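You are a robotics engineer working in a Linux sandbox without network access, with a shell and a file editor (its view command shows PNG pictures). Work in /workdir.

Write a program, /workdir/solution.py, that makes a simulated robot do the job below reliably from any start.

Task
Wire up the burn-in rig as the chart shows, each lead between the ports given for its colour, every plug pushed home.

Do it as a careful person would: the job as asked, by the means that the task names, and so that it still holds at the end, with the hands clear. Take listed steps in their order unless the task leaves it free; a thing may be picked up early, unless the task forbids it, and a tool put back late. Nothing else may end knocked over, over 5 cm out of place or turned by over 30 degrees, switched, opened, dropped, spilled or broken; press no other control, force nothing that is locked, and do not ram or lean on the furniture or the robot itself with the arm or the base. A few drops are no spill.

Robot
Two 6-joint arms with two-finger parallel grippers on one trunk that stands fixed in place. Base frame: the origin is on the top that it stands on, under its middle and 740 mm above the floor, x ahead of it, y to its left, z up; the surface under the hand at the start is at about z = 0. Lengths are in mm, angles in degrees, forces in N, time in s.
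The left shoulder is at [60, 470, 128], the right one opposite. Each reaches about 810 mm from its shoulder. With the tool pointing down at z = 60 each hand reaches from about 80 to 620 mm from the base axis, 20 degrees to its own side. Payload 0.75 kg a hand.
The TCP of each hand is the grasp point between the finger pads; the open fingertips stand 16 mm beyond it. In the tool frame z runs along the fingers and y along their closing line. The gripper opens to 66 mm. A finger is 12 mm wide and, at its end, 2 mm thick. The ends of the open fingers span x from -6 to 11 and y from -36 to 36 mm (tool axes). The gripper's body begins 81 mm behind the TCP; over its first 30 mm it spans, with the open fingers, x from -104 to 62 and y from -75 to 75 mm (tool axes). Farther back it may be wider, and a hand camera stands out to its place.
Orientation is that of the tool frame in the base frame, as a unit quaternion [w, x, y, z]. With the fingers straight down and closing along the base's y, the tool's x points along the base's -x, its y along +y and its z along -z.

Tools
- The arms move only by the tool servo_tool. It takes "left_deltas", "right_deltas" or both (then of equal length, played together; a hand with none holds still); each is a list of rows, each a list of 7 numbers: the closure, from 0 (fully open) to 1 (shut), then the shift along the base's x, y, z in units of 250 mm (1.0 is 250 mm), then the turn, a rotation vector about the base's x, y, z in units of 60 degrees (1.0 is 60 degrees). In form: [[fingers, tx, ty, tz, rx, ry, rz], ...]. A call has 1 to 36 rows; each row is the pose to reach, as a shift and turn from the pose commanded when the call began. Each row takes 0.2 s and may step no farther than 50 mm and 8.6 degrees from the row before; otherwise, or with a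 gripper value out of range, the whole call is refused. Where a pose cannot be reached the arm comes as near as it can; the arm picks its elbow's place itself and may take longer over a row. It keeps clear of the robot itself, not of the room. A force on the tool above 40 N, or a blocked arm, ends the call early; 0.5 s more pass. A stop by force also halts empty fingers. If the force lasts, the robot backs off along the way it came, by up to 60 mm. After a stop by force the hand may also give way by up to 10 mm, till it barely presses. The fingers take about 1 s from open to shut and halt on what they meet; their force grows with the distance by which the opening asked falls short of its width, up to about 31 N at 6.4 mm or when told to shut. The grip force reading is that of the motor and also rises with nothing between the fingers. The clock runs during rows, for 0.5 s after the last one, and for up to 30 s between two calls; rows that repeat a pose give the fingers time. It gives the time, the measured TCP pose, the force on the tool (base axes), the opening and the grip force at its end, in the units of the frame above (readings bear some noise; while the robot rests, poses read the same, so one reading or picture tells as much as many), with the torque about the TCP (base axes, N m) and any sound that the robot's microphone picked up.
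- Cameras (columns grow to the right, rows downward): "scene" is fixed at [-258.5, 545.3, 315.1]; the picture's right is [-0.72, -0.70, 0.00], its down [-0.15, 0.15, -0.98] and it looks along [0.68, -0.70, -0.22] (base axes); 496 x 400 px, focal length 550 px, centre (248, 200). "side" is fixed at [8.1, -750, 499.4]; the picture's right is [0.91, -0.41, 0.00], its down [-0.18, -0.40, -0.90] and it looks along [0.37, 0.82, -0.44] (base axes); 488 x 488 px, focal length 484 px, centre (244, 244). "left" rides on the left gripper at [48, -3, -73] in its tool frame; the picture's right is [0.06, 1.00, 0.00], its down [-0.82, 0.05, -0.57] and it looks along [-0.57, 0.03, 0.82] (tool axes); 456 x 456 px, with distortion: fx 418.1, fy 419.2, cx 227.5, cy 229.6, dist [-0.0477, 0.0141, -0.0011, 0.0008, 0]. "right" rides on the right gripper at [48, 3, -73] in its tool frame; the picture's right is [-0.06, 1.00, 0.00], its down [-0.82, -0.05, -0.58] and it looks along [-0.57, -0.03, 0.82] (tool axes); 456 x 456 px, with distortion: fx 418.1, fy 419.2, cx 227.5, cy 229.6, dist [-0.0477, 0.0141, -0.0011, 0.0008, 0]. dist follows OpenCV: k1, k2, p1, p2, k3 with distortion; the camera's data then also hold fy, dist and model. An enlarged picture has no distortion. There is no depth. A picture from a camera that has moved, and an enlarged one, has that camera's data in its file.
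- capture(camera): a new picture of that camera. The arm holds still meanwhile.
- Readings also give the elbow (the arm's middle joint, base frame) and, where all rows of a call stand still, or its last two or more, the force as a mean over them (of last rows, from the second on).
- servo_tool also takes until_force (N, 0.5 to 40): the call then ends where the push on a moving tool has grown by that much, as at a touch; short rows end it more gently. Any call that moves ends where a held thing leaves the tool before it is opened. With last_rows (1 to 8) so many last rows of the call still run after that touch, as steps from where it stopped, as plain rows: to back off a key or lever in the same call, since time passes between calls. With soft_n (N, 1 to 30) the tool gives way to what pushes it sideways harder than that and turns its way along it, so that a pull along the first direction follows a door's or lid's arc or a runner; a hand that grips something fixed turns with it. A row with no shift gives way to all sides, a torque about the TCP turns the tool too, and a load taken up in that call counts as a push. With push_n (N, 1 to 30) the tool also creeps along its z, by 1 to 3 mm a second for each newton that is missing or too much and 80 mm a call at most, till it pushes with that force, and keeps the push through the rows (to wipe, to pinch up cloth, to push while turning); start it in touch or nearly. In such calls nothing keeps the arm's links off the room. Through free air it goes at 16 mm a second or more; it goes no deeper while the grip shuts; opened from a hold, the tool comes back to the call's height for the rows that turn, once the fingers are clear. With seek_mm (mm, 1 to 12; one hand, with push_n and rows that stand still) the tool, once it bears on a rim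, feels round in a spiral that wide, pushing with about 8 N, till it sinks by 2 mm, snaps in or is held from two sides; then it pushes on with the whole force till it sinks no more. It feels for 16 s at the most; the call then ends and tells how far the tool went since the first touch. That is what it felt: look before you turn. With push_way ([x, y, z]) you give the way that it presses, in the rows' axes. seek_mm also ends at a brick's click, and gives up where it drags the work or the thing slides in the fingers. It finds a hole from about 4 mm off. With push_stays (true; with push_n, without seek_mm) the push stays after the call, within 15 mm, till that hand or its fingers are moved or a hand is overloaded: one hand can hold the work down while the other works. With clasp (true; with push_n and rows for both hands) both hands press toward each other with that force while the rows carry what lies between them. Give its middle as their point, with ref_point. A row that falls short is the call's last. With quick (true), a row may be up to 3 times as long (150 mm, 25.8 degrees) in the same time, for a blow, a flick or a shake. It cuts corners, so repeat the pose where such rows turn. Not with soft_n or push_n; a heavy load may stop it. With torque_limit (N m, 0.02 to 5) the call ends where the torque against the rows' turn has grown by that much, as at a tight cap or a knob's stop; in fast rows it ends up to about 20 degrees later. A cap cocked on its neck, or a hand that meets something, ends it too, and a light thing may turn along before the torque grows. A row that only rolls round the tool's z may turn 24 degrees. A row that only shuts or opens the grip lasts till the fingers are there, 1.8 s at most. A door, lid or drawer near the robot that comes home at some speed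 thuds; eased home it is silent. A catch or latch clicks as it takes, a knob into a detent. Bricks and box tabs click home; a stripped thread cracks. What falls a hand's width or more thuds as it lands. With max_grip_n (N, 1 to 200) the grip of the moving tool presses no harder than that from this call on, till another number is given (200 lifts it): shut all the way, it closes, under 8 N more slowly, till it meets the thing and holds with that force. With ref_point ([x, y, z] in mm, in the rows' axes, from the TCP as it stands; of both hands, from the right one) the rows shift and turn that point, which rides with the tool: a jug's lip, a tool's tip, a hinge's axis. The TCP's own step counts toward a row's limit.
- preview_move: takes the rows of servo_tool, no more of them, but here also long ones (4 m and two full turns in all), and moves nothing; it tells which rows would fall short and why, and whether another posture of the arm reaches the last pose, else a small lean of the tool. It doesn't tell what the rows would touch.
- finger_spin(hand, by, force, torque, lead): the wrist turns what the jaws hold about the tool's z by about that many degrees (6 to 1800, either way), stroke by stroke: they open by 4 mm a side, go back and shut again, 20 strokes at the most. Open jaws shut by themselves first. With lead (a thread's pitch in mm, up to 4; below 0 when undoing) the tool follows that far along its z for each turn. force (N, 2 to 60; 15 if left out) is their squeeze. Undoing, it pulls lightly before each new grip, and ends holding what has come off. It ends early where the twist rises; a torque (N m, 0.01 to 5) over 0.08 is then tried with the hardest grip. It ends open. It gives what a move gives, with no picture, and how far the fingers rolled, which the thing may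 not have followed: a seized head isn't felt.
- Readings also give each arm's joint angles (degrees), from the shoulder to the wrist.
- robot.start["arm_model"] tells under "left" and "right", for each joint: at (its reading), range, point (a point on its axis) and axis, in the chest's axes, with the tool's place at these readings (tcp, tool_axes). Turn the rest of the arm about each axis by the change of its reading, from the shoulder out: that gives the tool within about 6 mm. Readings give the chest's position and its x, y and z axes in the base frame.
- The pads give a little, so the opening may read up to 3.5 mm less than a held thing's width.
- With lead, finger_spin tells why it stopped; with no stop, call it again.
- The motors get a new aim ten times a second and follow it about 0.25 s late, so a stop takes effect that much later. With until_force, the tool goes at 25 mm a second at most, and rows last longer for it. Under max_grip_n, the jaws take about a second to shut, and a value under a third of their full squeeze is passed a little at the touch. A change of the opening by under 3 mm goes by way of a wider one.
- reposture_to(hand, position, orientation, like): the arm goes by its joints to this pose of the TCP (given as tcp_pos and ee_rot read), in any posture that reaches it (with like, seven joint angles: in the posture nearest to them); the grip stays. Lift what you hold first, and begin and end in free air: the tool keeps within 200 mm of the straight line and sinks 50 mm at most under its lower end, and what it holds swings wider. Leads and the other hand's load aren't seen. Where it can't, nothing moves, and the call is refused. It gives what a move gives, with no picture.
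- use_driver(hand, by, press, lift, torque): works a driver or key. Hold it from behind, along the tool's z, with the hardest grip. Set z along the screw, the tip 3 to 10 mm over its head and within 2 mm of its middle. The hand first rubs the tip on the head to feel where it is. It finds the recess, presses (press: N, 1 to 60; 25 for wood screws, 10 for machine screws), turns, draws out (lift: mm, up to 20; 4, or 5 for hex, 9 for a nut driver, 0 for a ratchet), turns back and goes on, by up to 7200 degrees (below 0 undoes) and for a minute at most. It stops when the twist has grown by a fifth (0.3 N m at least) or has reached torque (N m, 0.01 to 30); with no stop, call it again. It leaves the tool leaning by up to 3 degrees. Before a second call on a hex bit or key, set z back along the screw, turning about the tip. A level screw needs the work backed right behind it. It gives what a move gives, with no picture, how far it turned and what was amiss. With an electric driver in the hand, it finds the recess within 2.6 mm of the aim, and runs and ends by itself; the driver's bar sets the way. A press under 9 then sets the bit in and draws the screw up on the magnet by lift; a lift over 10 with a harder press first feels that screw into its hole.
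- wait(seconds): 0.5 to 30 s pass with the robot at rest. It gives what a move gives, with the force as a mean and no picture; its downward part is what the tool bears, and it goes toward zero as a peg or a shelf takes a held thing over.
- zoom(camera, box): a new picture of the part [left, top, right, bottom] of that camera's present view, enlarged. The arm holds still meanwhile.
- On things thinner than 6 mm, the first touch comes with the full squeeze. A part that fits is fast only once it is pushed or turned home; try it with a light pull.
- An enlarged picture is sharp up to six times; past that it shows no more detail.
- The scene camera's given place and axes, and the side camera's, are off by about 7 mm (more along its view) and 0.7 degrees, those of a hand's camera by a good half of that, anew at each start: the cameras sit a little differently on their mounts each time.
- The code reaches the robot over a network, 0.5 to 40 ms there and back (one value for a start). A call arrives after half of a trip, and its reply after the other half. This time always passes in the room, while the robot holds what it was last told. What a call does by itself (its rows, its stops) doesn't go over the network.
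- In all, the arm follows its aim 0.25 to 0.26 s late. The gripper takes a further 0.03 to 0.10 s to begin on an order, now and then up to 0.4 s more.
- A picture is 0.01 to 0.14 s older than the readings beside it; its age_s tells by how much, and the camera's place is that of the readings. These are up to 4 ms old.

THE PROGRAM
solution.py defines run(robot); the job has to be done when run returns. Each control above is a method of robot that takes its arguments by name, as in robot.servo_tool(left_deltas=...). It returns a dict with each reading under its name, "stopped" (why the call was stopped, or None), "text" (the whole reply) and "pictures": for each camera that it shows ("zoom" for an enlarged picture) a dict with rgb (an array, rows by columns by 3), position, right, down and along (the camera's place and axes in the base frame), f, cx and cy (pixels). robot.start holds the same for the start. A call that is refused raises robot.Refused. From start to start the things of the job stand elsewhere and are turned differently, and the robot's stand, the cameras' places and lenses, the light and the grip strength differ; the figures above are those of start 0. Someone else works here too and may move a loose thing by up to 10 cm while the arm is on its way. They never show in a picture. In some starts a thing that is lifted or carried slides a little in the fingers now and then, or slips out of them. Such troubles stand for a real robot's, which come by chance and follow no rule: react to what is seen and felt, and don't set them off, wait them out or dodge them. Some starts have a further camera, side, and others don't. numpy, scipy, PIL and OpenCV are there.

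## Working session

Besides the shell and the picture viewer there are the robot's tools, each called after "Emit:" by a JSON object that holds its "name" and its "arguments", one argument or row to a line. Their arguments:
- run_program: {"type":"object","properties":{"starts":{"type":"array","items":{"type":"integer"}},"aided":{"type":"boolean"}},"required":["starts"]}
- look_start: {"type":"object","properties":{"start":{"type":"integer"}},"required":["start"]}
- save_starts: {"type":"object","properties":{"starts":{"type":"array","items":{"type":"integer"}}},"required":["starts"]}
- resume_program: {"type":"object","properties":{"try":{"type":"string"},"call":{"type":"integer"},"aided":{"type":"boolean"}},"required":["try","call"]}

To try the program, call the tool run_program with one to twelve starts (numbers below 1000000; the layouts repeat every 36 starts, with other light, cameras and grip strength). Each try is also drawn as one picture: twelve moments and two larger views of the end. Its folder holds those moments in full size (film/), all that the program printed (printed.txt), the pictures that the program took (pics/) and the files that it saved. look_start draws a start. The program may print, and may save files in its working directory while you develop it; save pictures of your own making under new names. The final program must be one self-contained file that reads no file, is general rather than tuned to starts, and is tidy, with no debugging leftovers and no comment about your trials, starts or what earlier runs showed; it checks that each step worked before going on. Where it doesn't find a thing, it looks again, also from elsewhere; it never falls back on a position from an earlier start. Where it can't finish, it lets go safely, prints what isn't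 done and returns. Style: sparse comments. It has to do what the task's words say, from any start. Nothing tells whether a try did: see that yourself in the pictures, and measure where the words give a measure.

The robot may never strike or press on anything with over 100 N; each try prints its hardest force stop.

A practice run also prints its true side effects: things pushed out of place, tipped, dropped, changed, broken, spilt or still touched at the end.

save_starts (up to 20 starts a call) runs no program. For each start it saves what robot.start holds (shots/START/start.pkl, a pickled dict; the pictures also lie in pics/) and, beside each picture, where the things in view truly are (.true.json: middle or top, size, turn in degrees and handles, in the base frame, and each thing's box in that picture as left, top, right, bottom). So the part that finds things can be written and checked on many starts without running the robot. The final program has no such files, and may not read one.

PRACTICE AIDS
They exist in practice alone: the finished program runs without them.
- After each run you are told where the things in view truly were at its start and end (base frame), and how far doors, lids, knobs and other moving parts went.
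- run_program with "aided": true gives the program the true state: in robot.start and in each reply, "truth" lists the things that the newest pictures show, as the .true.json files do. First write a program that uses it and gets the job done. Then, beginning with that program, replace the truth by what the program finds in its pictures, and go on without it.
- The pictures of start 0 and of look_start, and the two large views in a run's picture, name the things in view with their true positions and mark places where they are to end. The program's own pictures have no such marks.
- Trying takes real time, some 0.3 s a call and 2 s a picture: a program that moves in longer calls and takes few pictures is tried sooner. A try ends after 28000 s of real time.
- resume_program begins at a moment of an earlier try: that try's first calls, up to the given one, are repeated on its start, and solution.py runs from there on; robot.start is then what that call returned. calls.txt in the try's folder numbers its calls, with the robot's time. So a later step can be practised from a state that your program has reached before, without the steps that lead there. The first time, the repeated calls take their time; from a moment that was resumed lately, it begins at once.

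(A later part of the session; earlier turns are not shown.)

View /workdir/v/sv.png

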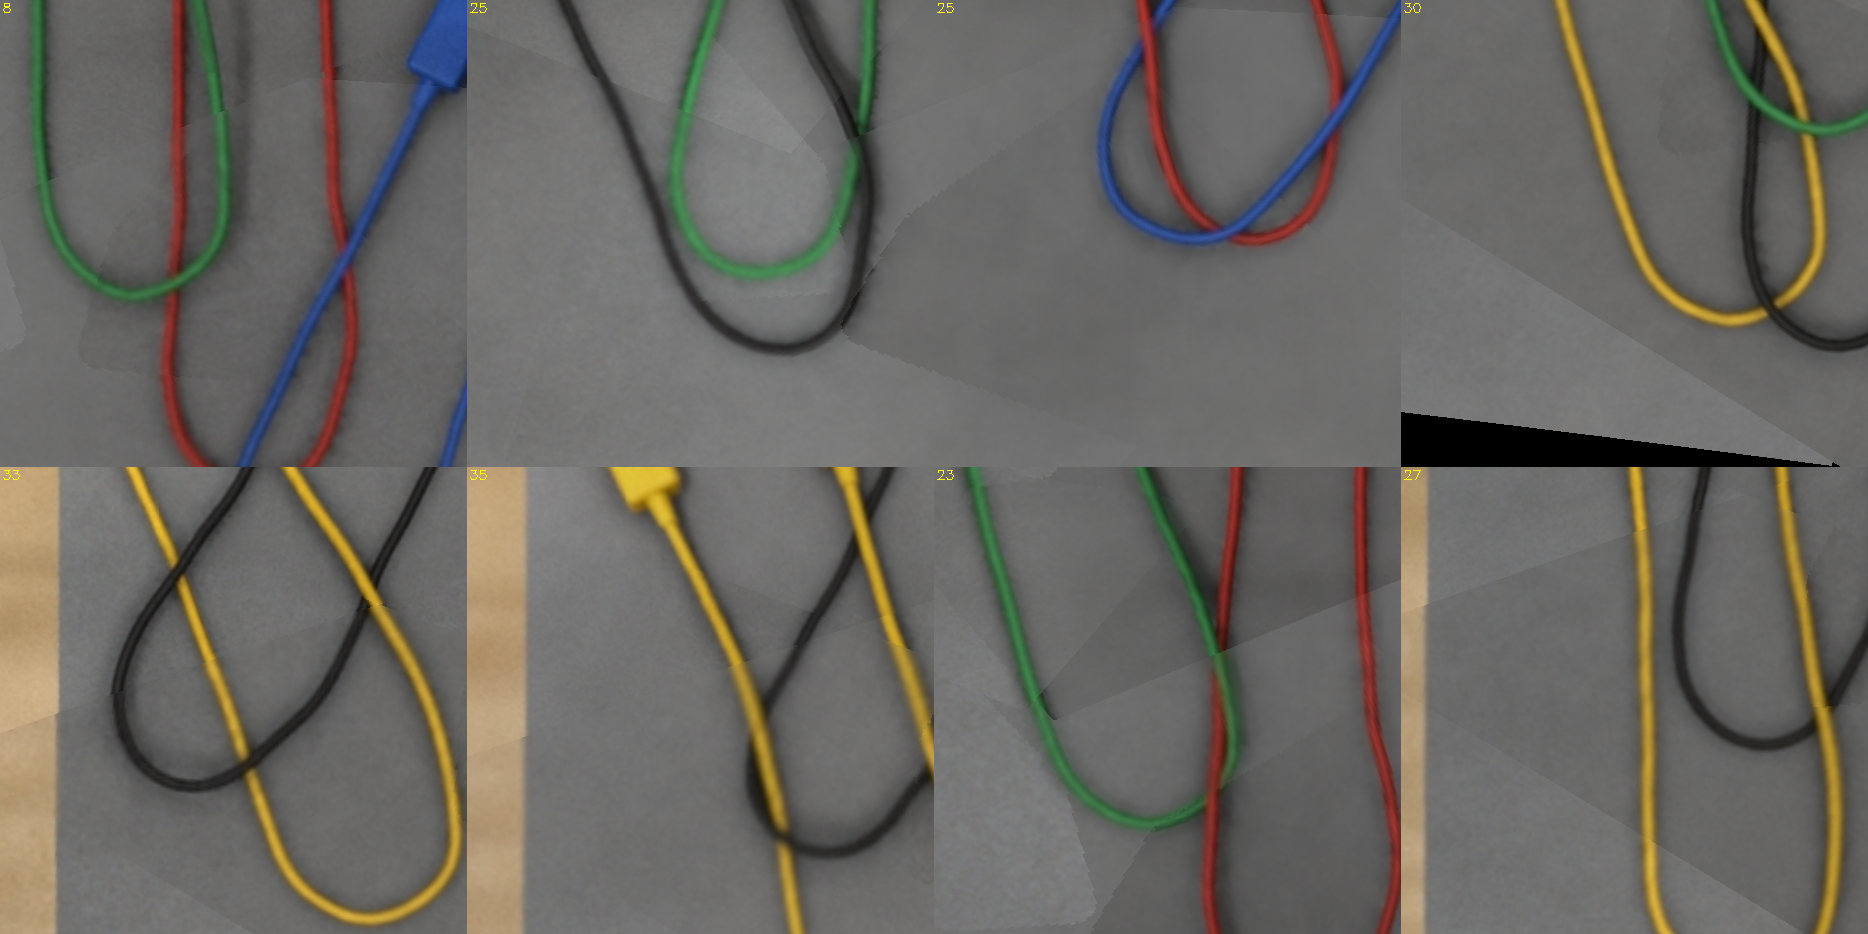

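```bash
cd /workdir; ls; wc -l src/*.py dev/*.py; cat src/a_head.py src/b_view.py
```

```text
__pycache__
dev
old
pics
runs
shots
solution.py
src
start0
v
   141 src/a_head.py
   255 src/b_view.py
   289 src/c_arm.py
   185 src/d_plug.py
   118 src/e_clutter.py
   229 src/f_bench.py
   406 src/g_job.py
    19 dev/all36.py
    59 dev/ba0.py
     9 dev/cache36.py
    21 dev/cam.py
  1623 dev/core.py
    59 dev/g1.py
    51 dev/kin.py
    31 dev/l1.py
    24 dev/ld.py
    11 dev/m.py
    16 dev/mont.py
    10 dev/mont2.py
    11 dev/p1.py
    18 dev/p2.py
    21 dev/p3.py
    18 dev/plot.py
     9 dev/q1.py
    18 dev/q2.py
    18 dev/q3.py
    20 dev/q4.py
    11 dev/q5.py
    97 dev/rig.py
    19 dev/sm.py
    14 dev/sv.py
    26 dev/t1.py
    11 dev/t2.py
    22 dev/t3.py
    30 dev/t4.py
    26 dev/t5.py
    10 dev/t6.py
    40 dev/t7.py
    40 dev/t8.py
    14 dev/vis.py
    14 dev/x1.py
    35 dev/x2.py
    37 dev/x3.py
    23 dev/x4.py
    11 dev/x5.py
     3 dev/x6.py
    16 dev/x_common.py
    76 dev/x_log.py
     6 dev/z1.py
  4270 total
"""Wire up the burn-in rig.

All places are in the rig's frame: x into its front face, y to the left, z up from the bench, in mm and degrees.
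Each arm calibrates itself against the rig's ports and lettering.
"""
from contextlib import suppress
from functools import cached_property
from itertools import combinations, permutations, product

import cv2
import numpy as np
from scipy import ndimage
from scipy.linalg import block_diag
from scipy.optimize import least_squares
from scipy.sparse import coo_matrix
from scipy.sparse.csgraph import connected_components, dijkstra
from scipy.spatial import KDTree
from scipy.spatial.transform import Rotation

CHART = {
    'black': ('SUPPLY OUT', 'HUB DC'),
    'red': ('HUB 1', 'DOCK A IN'),
    'yellow': ('HUB 2', 'DOCK B IN'),
    'blue': ('HUB 3', 'LOGGER USB'),
    'green': ('LOGGER A', 'DOCK A SENSE'),
    'white': ('LOGGER B', 'DOCK B SENSE'),
}
# port: kind, y, and the width, y and z of its label
PORTS = {
    'SUPPLY OUT': ('dc', 252.9, 14.3, 253.0, 38.0),
    'HUB DC': ('dc', 194.0, 9.2, 193.9, 38.07),
    'HUB 1': ('usb-a', 152.0, 2.8, 152.45, 38.0),
    'HUB 2': ('usb-a', 110.0, 3.9, 110.15, 38.13),
    'HUB 3': ('usb-a', 68.0, 3.9, 68.15, 37.97),
    'DOCK A IN': ('usb-c', 16.0, 6.9, 15.9, 38.03),
    'DOCK A SENSE': ('jack', -26.1, 22.6, -26.3, 38.04),
    'DOCK B IN': ('usb-c', -76.2, 6.9, -76.3, 38.03),
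    'DOCK B SENSE': ('jack', -118.3, 22.6, -118.5, 38.04),
    'LOGGER USB': ('usb-c', -171.4, 14.0, -171.5, 38.1),
    'LOGGER A': ('jack', -213.5, 5.0, -213.55, 37.92),
    'LOGGER B': ('jack', -255.55, 4.2, -255.6, 38.0),
}
PORT_Z, RIG_TOP, CARRY_Z = 24.0, 46.1, 65.0
HOLES = {'dc': (6.3, 6.3), 'usb-a': (13.0, 5.3), 'usb-c': (9.4, 3.7), 'jack': (4.4, 4.4)}
# plug: length, width, height and corner radius of its body, length of its metal tip
PLUGS = {'dc': (28, 12, 11, 3.8, 10), 'usb-a': (30, 17, 10, 2.1, 9), 'usb-c': (26, 13, 9, 2.25, 6.5),
         'jack': (27, 11, 10, 3.5, 14)}
# length of the boot behind a plug; radius and length of a cable
BOOT, CABLE, LEAD = 12.0, 1.75, 370.0
# box: grey of its case, grey of its print
SHADES = {'SUPPLY': (30, 140), 'HUB': (90, 15), 'DOCK A': (135, 15), 'DOCK B': (135, 15), 'LOGGER': (40, 140)}
# lettering on the lids: box, text, x, y, width, height
LIDS = [
    ('SUPPLY', 'SUPPLY', 10.3, 252.35, 46.5, 8.3), ('SUPPLY', '12V 3A', 26.3, 252.95, 22, 5),
    ('HUB', 'HUB', 10.3, 130.85, 25.5, 8.2), ('HUB', 'PELWISKET', 58.6, 130.7, 38.5, 5),
    ('DOCK A', 'DOCK', 10.35, -0.1, 35.5, 8.2), ('DOCK A', 'A', 10.55, -23.55, 7.6, 8.2),
    ('DOCK B', 'DOCK', 10.4, -92.25, 35.5, 8.2), ('DOCK B', 'B', 10.35, -115.9, 7, 8.2),
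    ('LOGGER', 'LOGGER', 10.4, -213.9, 51, 8.3),
]
COLOURS = list(CHART)
X, Y, Z = np.eye(3)
GAP = 66.0
# the edge of a fingertip in the hand's frame, and how fast the finger widens and thickens from there
TIP_Z, TIP_FRONT, TIP_BACK = 16.0, -1.8, 8.7
WIDENING, THICKENING = 0.19, 0.47


class Trouble(Exception):
    """A step did not work out."""


class Moved(Trouble):
    """A plug is no longer where it was seen."""


def turn(v):
    return cv2.Rodrigues(np.radians(np.asarray(v, float)))[0]


def turn_of(R):
    return np.degrees(Rotation.from_matrix(R).as_rotvec())


def norm(v):
    return np.linalg.norm(v, axis=-1)


def unit(v):
    return v / np.maximum(norm(v), 1e-9)[..., None]


def pose(p=(0, 0, 0), R=np.eye(3)):
    T = np.eye(4)
    T[:3, :3], T[:3, 3] = R, p
    return T


def inverse(T):
    return pose(-T[:3, :3].T @ T[:3, 3], T[:3, :3].T)


def carry(T, P):
    return np.asarray(P, float) @ T[:3, :3].T + T[:3, 3]


def moved(T, d):
    return pose(T[:3, 3] + d[:3], turn(d[3:]) @ T[:3, :3] if len(d) > 3 else T[:3, :3])


def between(A, B):
    return np.r_[B[:3, 3] - A[:3, 3], turn_of(B[:3, :3] @ A[:3, :3].T)]


def attitude(tilt, yaw=0.0):
    """The hand pointing down, its fingers swung forward by tilt."""
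    return turn(Z * yaw) @ turn(Y * (180 - tilt))


def wrap(angle):
    return (angle + 180) % 360 - 180


def peak(a, b, c):
    return 0.5 * (a - c) / np.minimum(a - 2 * b + c, -1e-9)


def ramp(x, low, high):
    return np.clip((x - low) / (high - low), 0, 1)


def lattice(*axes):
    return np.stack(np.meshgrid(*axes, indexing='ij'), -1).astype(float)


MAT = lattice(np.arange(-300, -25, 4), np.arange(-400, 270, 4), [0]).reshape(-1, 3)


def socket(port):
    return pose([0, PORTS[port][1], PORT_Z])


class View:
    """A picture with the pose T of its camera."""

    def __init__(self, picture):
        self.rgb = picture['rgb'].astype(np.float32)
        self.grey = cv2.GaussianBlur(self.rgb[..., :2].mean(2), (0, 0), 0.6)
        self.size = np.array(self.grey.shape[::-1])
        self.f = np.array([picture['f'], picture.get('fy', picture['f'])])
        self.c = np.array([picture['cx'], picture['cy']]) - 0.5
        self.dist = np.array(picture.get('dist', np.zeros(5)), float)
        axes = np.array([picture['right'], picture['down'], picture['along']]).T
        self.reported = pose(picture['position'], Rotation.from_matrix(axes).as_matrix())
        self.T = self.reported
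        self.fingers = self.hidden = np.zeros(self.grey.shape, bool)

    def px(self, P, T=None):
        T = self.T if T is None else T
        c = (np.asarray(P, float) - T[:3, 3]) @ T[:3, :3]
        z = np.maximum(c[..., 2], 1)
        x, y = np.clip(c[..., 0] / z, -2, 2), np.clip(c[..., 1] / z, -2, 2)
        k1, k2, p1, p2 = self.dist[:4]
        r = x * x + y * y
        g = 1 + k1 * r + k2 * r * r + 2 * (p1 * y + p2 * x)
        return np.stack([x * g + p2 * r, y * g + p1 * r], -1) * self.f + self.c

    def shows(self, uv):
        k = np.rint(uv).astype(int)
        inside = ((k >= 1) & (k < self.size - 1)).all(-1)
        k = np.clip(k, 0, self.size - 1)
        return inside & ~self.hidden[k[..., 1], k[..., 0]]

    def merit(self, P):
        """How well it shows some points on the bench: the nearer and the steeper, the better."""
        ray = self.T[:3, 3] - P
        return self.shows(self.px(P)) * 300 * ray[..., 2] / norm(ray) ** 2

    def covered(self, P, margin=0):
        """The pixels behind the convex hull of some points."""
        mask = np.zeros(self.grey.shape, np.uint8)
        hull = cv2.convexHull(np.rint(self.px(P)).astype(np.int32))
        cv2.fillConvexPoly(mask, hull, 1)
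        cv2.polylines(mask, [hull], True, 1, 1 + 2 * int(margin))
        return mask > 0

    def finger(self, side, gap, margin=0):
        points = [[x, side * (gap / 2 + y), TIP_Z - d] for d in (0, 70) for y in (0, 0.4 + THICKENING * d)
                  for x in (TIP_FRONT - WIDENING * d, TIP_BACK + WIDENING * d)]
        return self.covered(carry(self.hand, points), margin)

    def hide_fingers(self, gap):
        self.fingers = self.hidden = self.finger(-1, gap, 5) | self.finger(1, gap, 5)

    def hide_only_pads(self, gap):
        pads = [lattice((-25, TIP_BACK + 1), side * (gap / 2 + np.array([0.6, 2])), (0, TIP_Z)) for side in (-1, 1)]
        self.hidden = np.any([self.covered(carry(self.hand, pad.reshape(-1, 3))) for pad in pads], 0)

    @cached_property
    def balanced(self):
        """The picture in units of the mat's grey."""
        uv = self.px(MAT)
        uv = uv[self.shows(uv) & (sample(self.fingers.astype(np.float32), uv) == 0)]
        seen = sample(self.rgb, uv) if len(uv) > 30 else self.rgb[~self.fingers]
        grey = seen[np.ptp(seen, axis=1) <= np.percentile(np.ptp(seen, axis=1), 70)]
        return self.rgb / np.maximum(np.percentile(grey, 60, axis=0), 10).astype(np.float32)

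    @cached_property
    def paints(self):
        """For each lead, how much each pixel looks like it."""
        image = cv2.GaussianBlur(self.balanced, (0, 0), 0.7)
        r, g, b = cv2.split(image)
        top, low = image.max(2), image.min(2)
        tint = (top - low) / (top + 0.3)
        mat = ((tint < 0.1) & (abs(g - 1) < 0.4) & ~self.hidden).astype(np.float32)
        light = (cv2.blur(g * mat, (91, 91)) + 0.02) / (cv2.blur(mat, (91, 91)) + 0.02)

        def over(p, q):
            return (p - q) / (p + q + 0.3)

        paints = {'black': ramp(top / light, 0.6, 0.4) * ramp(tint, 0.3, 0.2),
                  'red': ramp(over(r, g), 0.17, 0.35) * ramp(over(r, g) - over(g, b), -0.05, 0.1),
                  'yellow': ramp(over(g, b), 0.23, 0.43) * ramp(over(r, g), -0.08, 0),
                  'blue': ramp(over(b, g), 0.08, 0.24),
                  'green': ramp(over(g, np.maximum(r, b)), 0.05, 0.2),
                  'white': ramp(low / light, 1.15, 1.45) * ramp(tint, 0.27, 0.19)}
        return {colour: paint * ~self.hidden for colour, paint in paints.items()}

    @cached_property
    def bare(self):
        """How much each pixel shows no lead at all."""
        return (1 - np.max(list(self.paints.values()), 0)) * ~self.hidden

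    def contrast(self, colour):
        """A picture that falls off at the outline of a plug of this colour."""
        if colour == 'black':
            return -np.log(cv2.GaussianBlur(self.grey, (0, 0), 0.8) + 8)
        if colour == 'white':
            return 1.5 * cv2.GaussianBlur(self.balanced.min(2), (0, 0), 0.8)
        return self.paints[colour]


def sample(image, uv):
    uv = np.asarray(uv, np.float32)
    flat = uv.reshape(-1, 2)
    sheet = np.resize(flat, (len(flat) // 1000 + 1, 1000, 2))
    values = cv2.remap(image, sheet, None, cv2.INTER_LINEAR, borderMode=cv2.BORDER_REPLICATE)
    return values.reshape(-1, *image.shape[2:])[:len(flat)].reshape(uv.shape[:-1] + image.shape[2:])


class Mark:
    """A flat pattern at a known place on the rig."""

    def __init__(self, name, place, down, size, art, ground, margin):
        self.name, self.place, self.axes = name, np.array(place, float), np.array([-Y, down])
        self.size, self.art = np.array(size, float), art.astype(np.float32)
        self.ground, self.margin = ground, margin

    def template(self, scale, blur=0.9):
        n = 2 * np.ceil((self.size / 2 + self.margin) * scale).astype(int) + 1
        shape = np.array(self.art.shape[::-1])
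        k = self.size * scale * 3 / shape
        art = cv2.GaussianBlur(self.art, (0, 0), max(0.3, 0.4 / k[0]), sigmaY=max(0.3, 0.4 / k[1]))
        shift = (n * 3 - 1) / 2 - k * (shape - 1) / 2
        art = cv2.warpAffine(art, np.c_[np.diag(k), shift], tuple(n * 3), borderValue=self.ground)
        return cv2.GaussianBlur(cv2.resize(art, tuple(n), interpolation=cv2.INTER_AREA), (0, 0), blur)

    def find(self, view, reach):
        """Its pixel and how well it matches there, within reach pixels of where it is expected."""
        at = view.px(self.place)
        scale = norm(view.px(self.place + self.axes) - at)
        if not view.shows(at) or (scale * self.size).min() < 2.5 or (scale * self.size).max() > 400:
            return None, 0.0
        template = self.template(scale)
        n = np.array(template.shape[::-1]) // 2 + reach
        grid = np.dstack(np.meshgrid(np.arange(-n[0], n[0] + 1), np.arange(-n[1], n[1] + 1))) / scale
        score = cv2.matchTemplate(sample(view.grey, view.px(self.place + grid @ self.axes)), template,
                                  cv2.TM_CCOEFF_NORMED)
        j, i = np.unravel_index(score.argmax(), score.shape)
        if min(i, j) == 0 or max(i, j) == 2 * reach:
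            return None, 0.0
        shift = (np.array([i + peak(*score[j, i - 1:i + 2]), j + peak(*score[j - 1:j + 2, i])]) - reach) / scale
        corners = shift + (self.size / 2 + self.margin) * [[1, 1], [1, -1], [-1, 1], [-1, -1]]
        if not view.shows(view.px(self.place + corners @ self.axes)).all():
            return None, 0.0
        return view.px(self.place + shift @ self.axes), float(score[j, i])


def lettering(text, case, ink):
    sheet = np.zeros((200, 130 * len(text) + 60), np.uint8)
    cv2.putText(sheet, text, (30, 150), cv2.FONT_HERSHEY_SIMPLEX, 5, 255, 24)
    x, y, w, h = cv2.boundingRect(sheet)
    return case + (ink - case) * (sheet[y:y + h, x:x + w] / 255)


def rig_marks():
    marks = []
    for port, (kind, y, width, label_y, label_z) in PORTS.items():
        box, text = port.rsplit(' ', 1)
        case, ink = SHADES[box]
        w, h = HOLES[kind]
        a, b = np.meshgrid(*(np.linspace(-1, 1, 160) * (s / 2 + 0.6) for s in (w, h)))
        out = np.hypot(a, b) - w / 2 if w == h else np.maximum(abs(a) - w / 2, abs(b) - h / 2)
        art = np.where(out < 0, 12, np.where(out < 0.61, 95, case))
        marks.append(Mark(port, (0, y, PORT_Z), -Z, (w + 1.2, h + 1.2), art, case, 2.0))
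        marks.append(Mark(port + ' label', (0.37, label_y, label_z), -Z, (width, 6.1),
                          lettering(text, case, ink), case, 2.0))
    for box, text, x, y, w, h in LIDS:
        marks.append(Mark('lid', (x, y, RIG_TOP), -X, (w, h), lettering(text, *SHADES[box]), SHADES[box][0], 2.5))
    marks.append(Mark('display', (47.8, -213.6, RIG_TOP), -X, (92, 30), np.zeros((60, 184)), 1, 5.0))
    return marks


MARKS = rig_marks()


def locate(view, reaches):
    """Fit the camera's pose to the marks. Gives the marks that agree and the information matrix of the fit."""
    slack = np.array([20, 20, 20, 5, 5, 5.0])
    for reach in reaches:
        found = [(m, *m.find(view, reach)) for m in MARKS]
        found = [(m, uv) for m, uv, score in found if score > 0.7]
        if len(found) < 4:
            return [], None
        places, pixels = np.array([m.place for m, _ in found]), np.array([uv for _, uv in found])

        def misfit(d):
            return np.r_[(view.px(places, moved(view.T, d)) - pixels).ravel(), d / slack]

        fit = least_squares(misfit, np.zeros(6), loss='soft_l1', max_nfev=25)
        fit = least_squares(misfit, fit.x, loss='cauchy', f_scale=0.5, max_nfev=25)
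        view.T = moved(view.T, fit.x)
    good = norm(view.px(places) - pixels) < 1.2
    at = view.px(places[good])
    J = np.array([(view.px(places[good], moved(view.T, d)) - at).ravel() for d in np.eye(6) * 0.01]) / 0.01
    return [m for (m, _), ok in zip(found, good) if ok], J @ J.T / 0.15 ** 2 + np.diag(slack ** -2)


def search_rig(view):
    """Find the rig by the names on its lids, with nothing known but the camera's reported pose."""
    guesses = []
    across, ahead = np.meshgrid(240 - np.arange(481.0), 180 - np.arange(361.0))
    grain = np.random.default_rng(0).random(across.shape, np.float32) * 3
    eye, along = view.reported[:3, 3], view.reported[:3, 2]
    middle = eye + along * (RIG_TOP - eye[2]) / min(along[2], -0.3)
    for yaw in range(-20, 21, 5):
        R = turn(Z * yaw)
        plane = middle + np.dstack([ahead, across, 0 * across]) @ R.T
        image = sample(view.grey, view.px(plane, view.reported)) + grain
        for mark in MARKS:
            if mark.name == 'lid' and mark.size[0] > 25 and mark.size[1] > 6:
                template = mark.template(np.ones(2))
                score = cv2.matchTemplate(image, template, cv2.TM_CCOEFF_NORMED)
                j, i = np.unravel_index(score.argmax(), score.shape)
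                place = plane[j + template.shape[0] // 2, i + template.shape[1] // 2]
                guesses.append((score[j, i], pose(place - R @ mark.place, R)))
    fits = []
    for _, rig in sorted(guesses, key=lambda g: -g[0])[:4]:
        view.T = inverse(rig) @ view.reported
        fits.append((*locate(view, (12, 4, 3)), view.T))
    marks, information, view.T = max(fits, key=lambda f: len(f[0]))
    return marks, information


def edge_line(grey, a, b, outward):
    """The straight dark-to-light edge near the stretch from a to b."""
    normal = (b - a)[::-1] * [1, -1] / norm(b - a)
    normal *= np.sign(normal @ outward)
    steps = np.arange(-5, 5.01, 0.25)
    points = a + (b - a) * np.linspace(0.15, 0.85, 16)[:, None]
    rise = np.gradient(sample(grey, points[:, None] + steps[:, None] * normal), axis=1)
    weight = np.maximum(rise - 0.4 * rise.max(1, keepdims=True), 0) + 1e-9
    points = points + ((weight * steps).sum(1) / weight.sum(1))[:, None] * normal
    dx, dy, x, y = cv2.fitLine(points.astype(np.float32), cv2.DIST_HUBER, 0, 0.01, 0.01).ravel()
    return np.cross([x, y, 1], [dx, dy, 0])


def finger_corners(views):
    """Pixels of the front and back corner of each open fingertip: what stays dark in all the views."""
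    view, corners = views[-1], []
    grey = cv2.GaussianBlur(np.max([v.rgb.max(2) for v in views], 0), (0, 0), 0.7)
    padded = np.pad(np.log(grey + 10), 100, 'edge')
    for inward in (1, -1):
        tip = view.px(carry(view.hand, [[x, -inward * GAP / 2, TIP_Z] for x in (TIP_FRONT, TIP_BACK)]))
        i, j = np.rint(tip.mean(0)).astype(int)
        shape = 1 - view.finger(-inward, GAP)[j - 36:j + 36, i - 30:i + 30].astype(np.float32)
        score = cv2.matchTemplate(padded[j + 4:j + 196, i + 10:i + 190], shape, cv2.TM_CCOEFF_NORMED)
        front, back = tip + cv2.minMaxLoc(score)[3] - 60
        for _ in range(2):
            end = edge_line(grey, back, front, [inward, 0])
            points = np.cross(end, [edge_line(grey, front, front + [-9 * inward, 23], [inward, 0]),
                                    edge_line(grey, back + [-5 * inward, 2], back + [-35 * inward, 12], [0, -1])])
            front, back = points[:, :2] / (points[:, 2:] + 1e-12)
        corners += [front, back]
    return np.array(corners)
```

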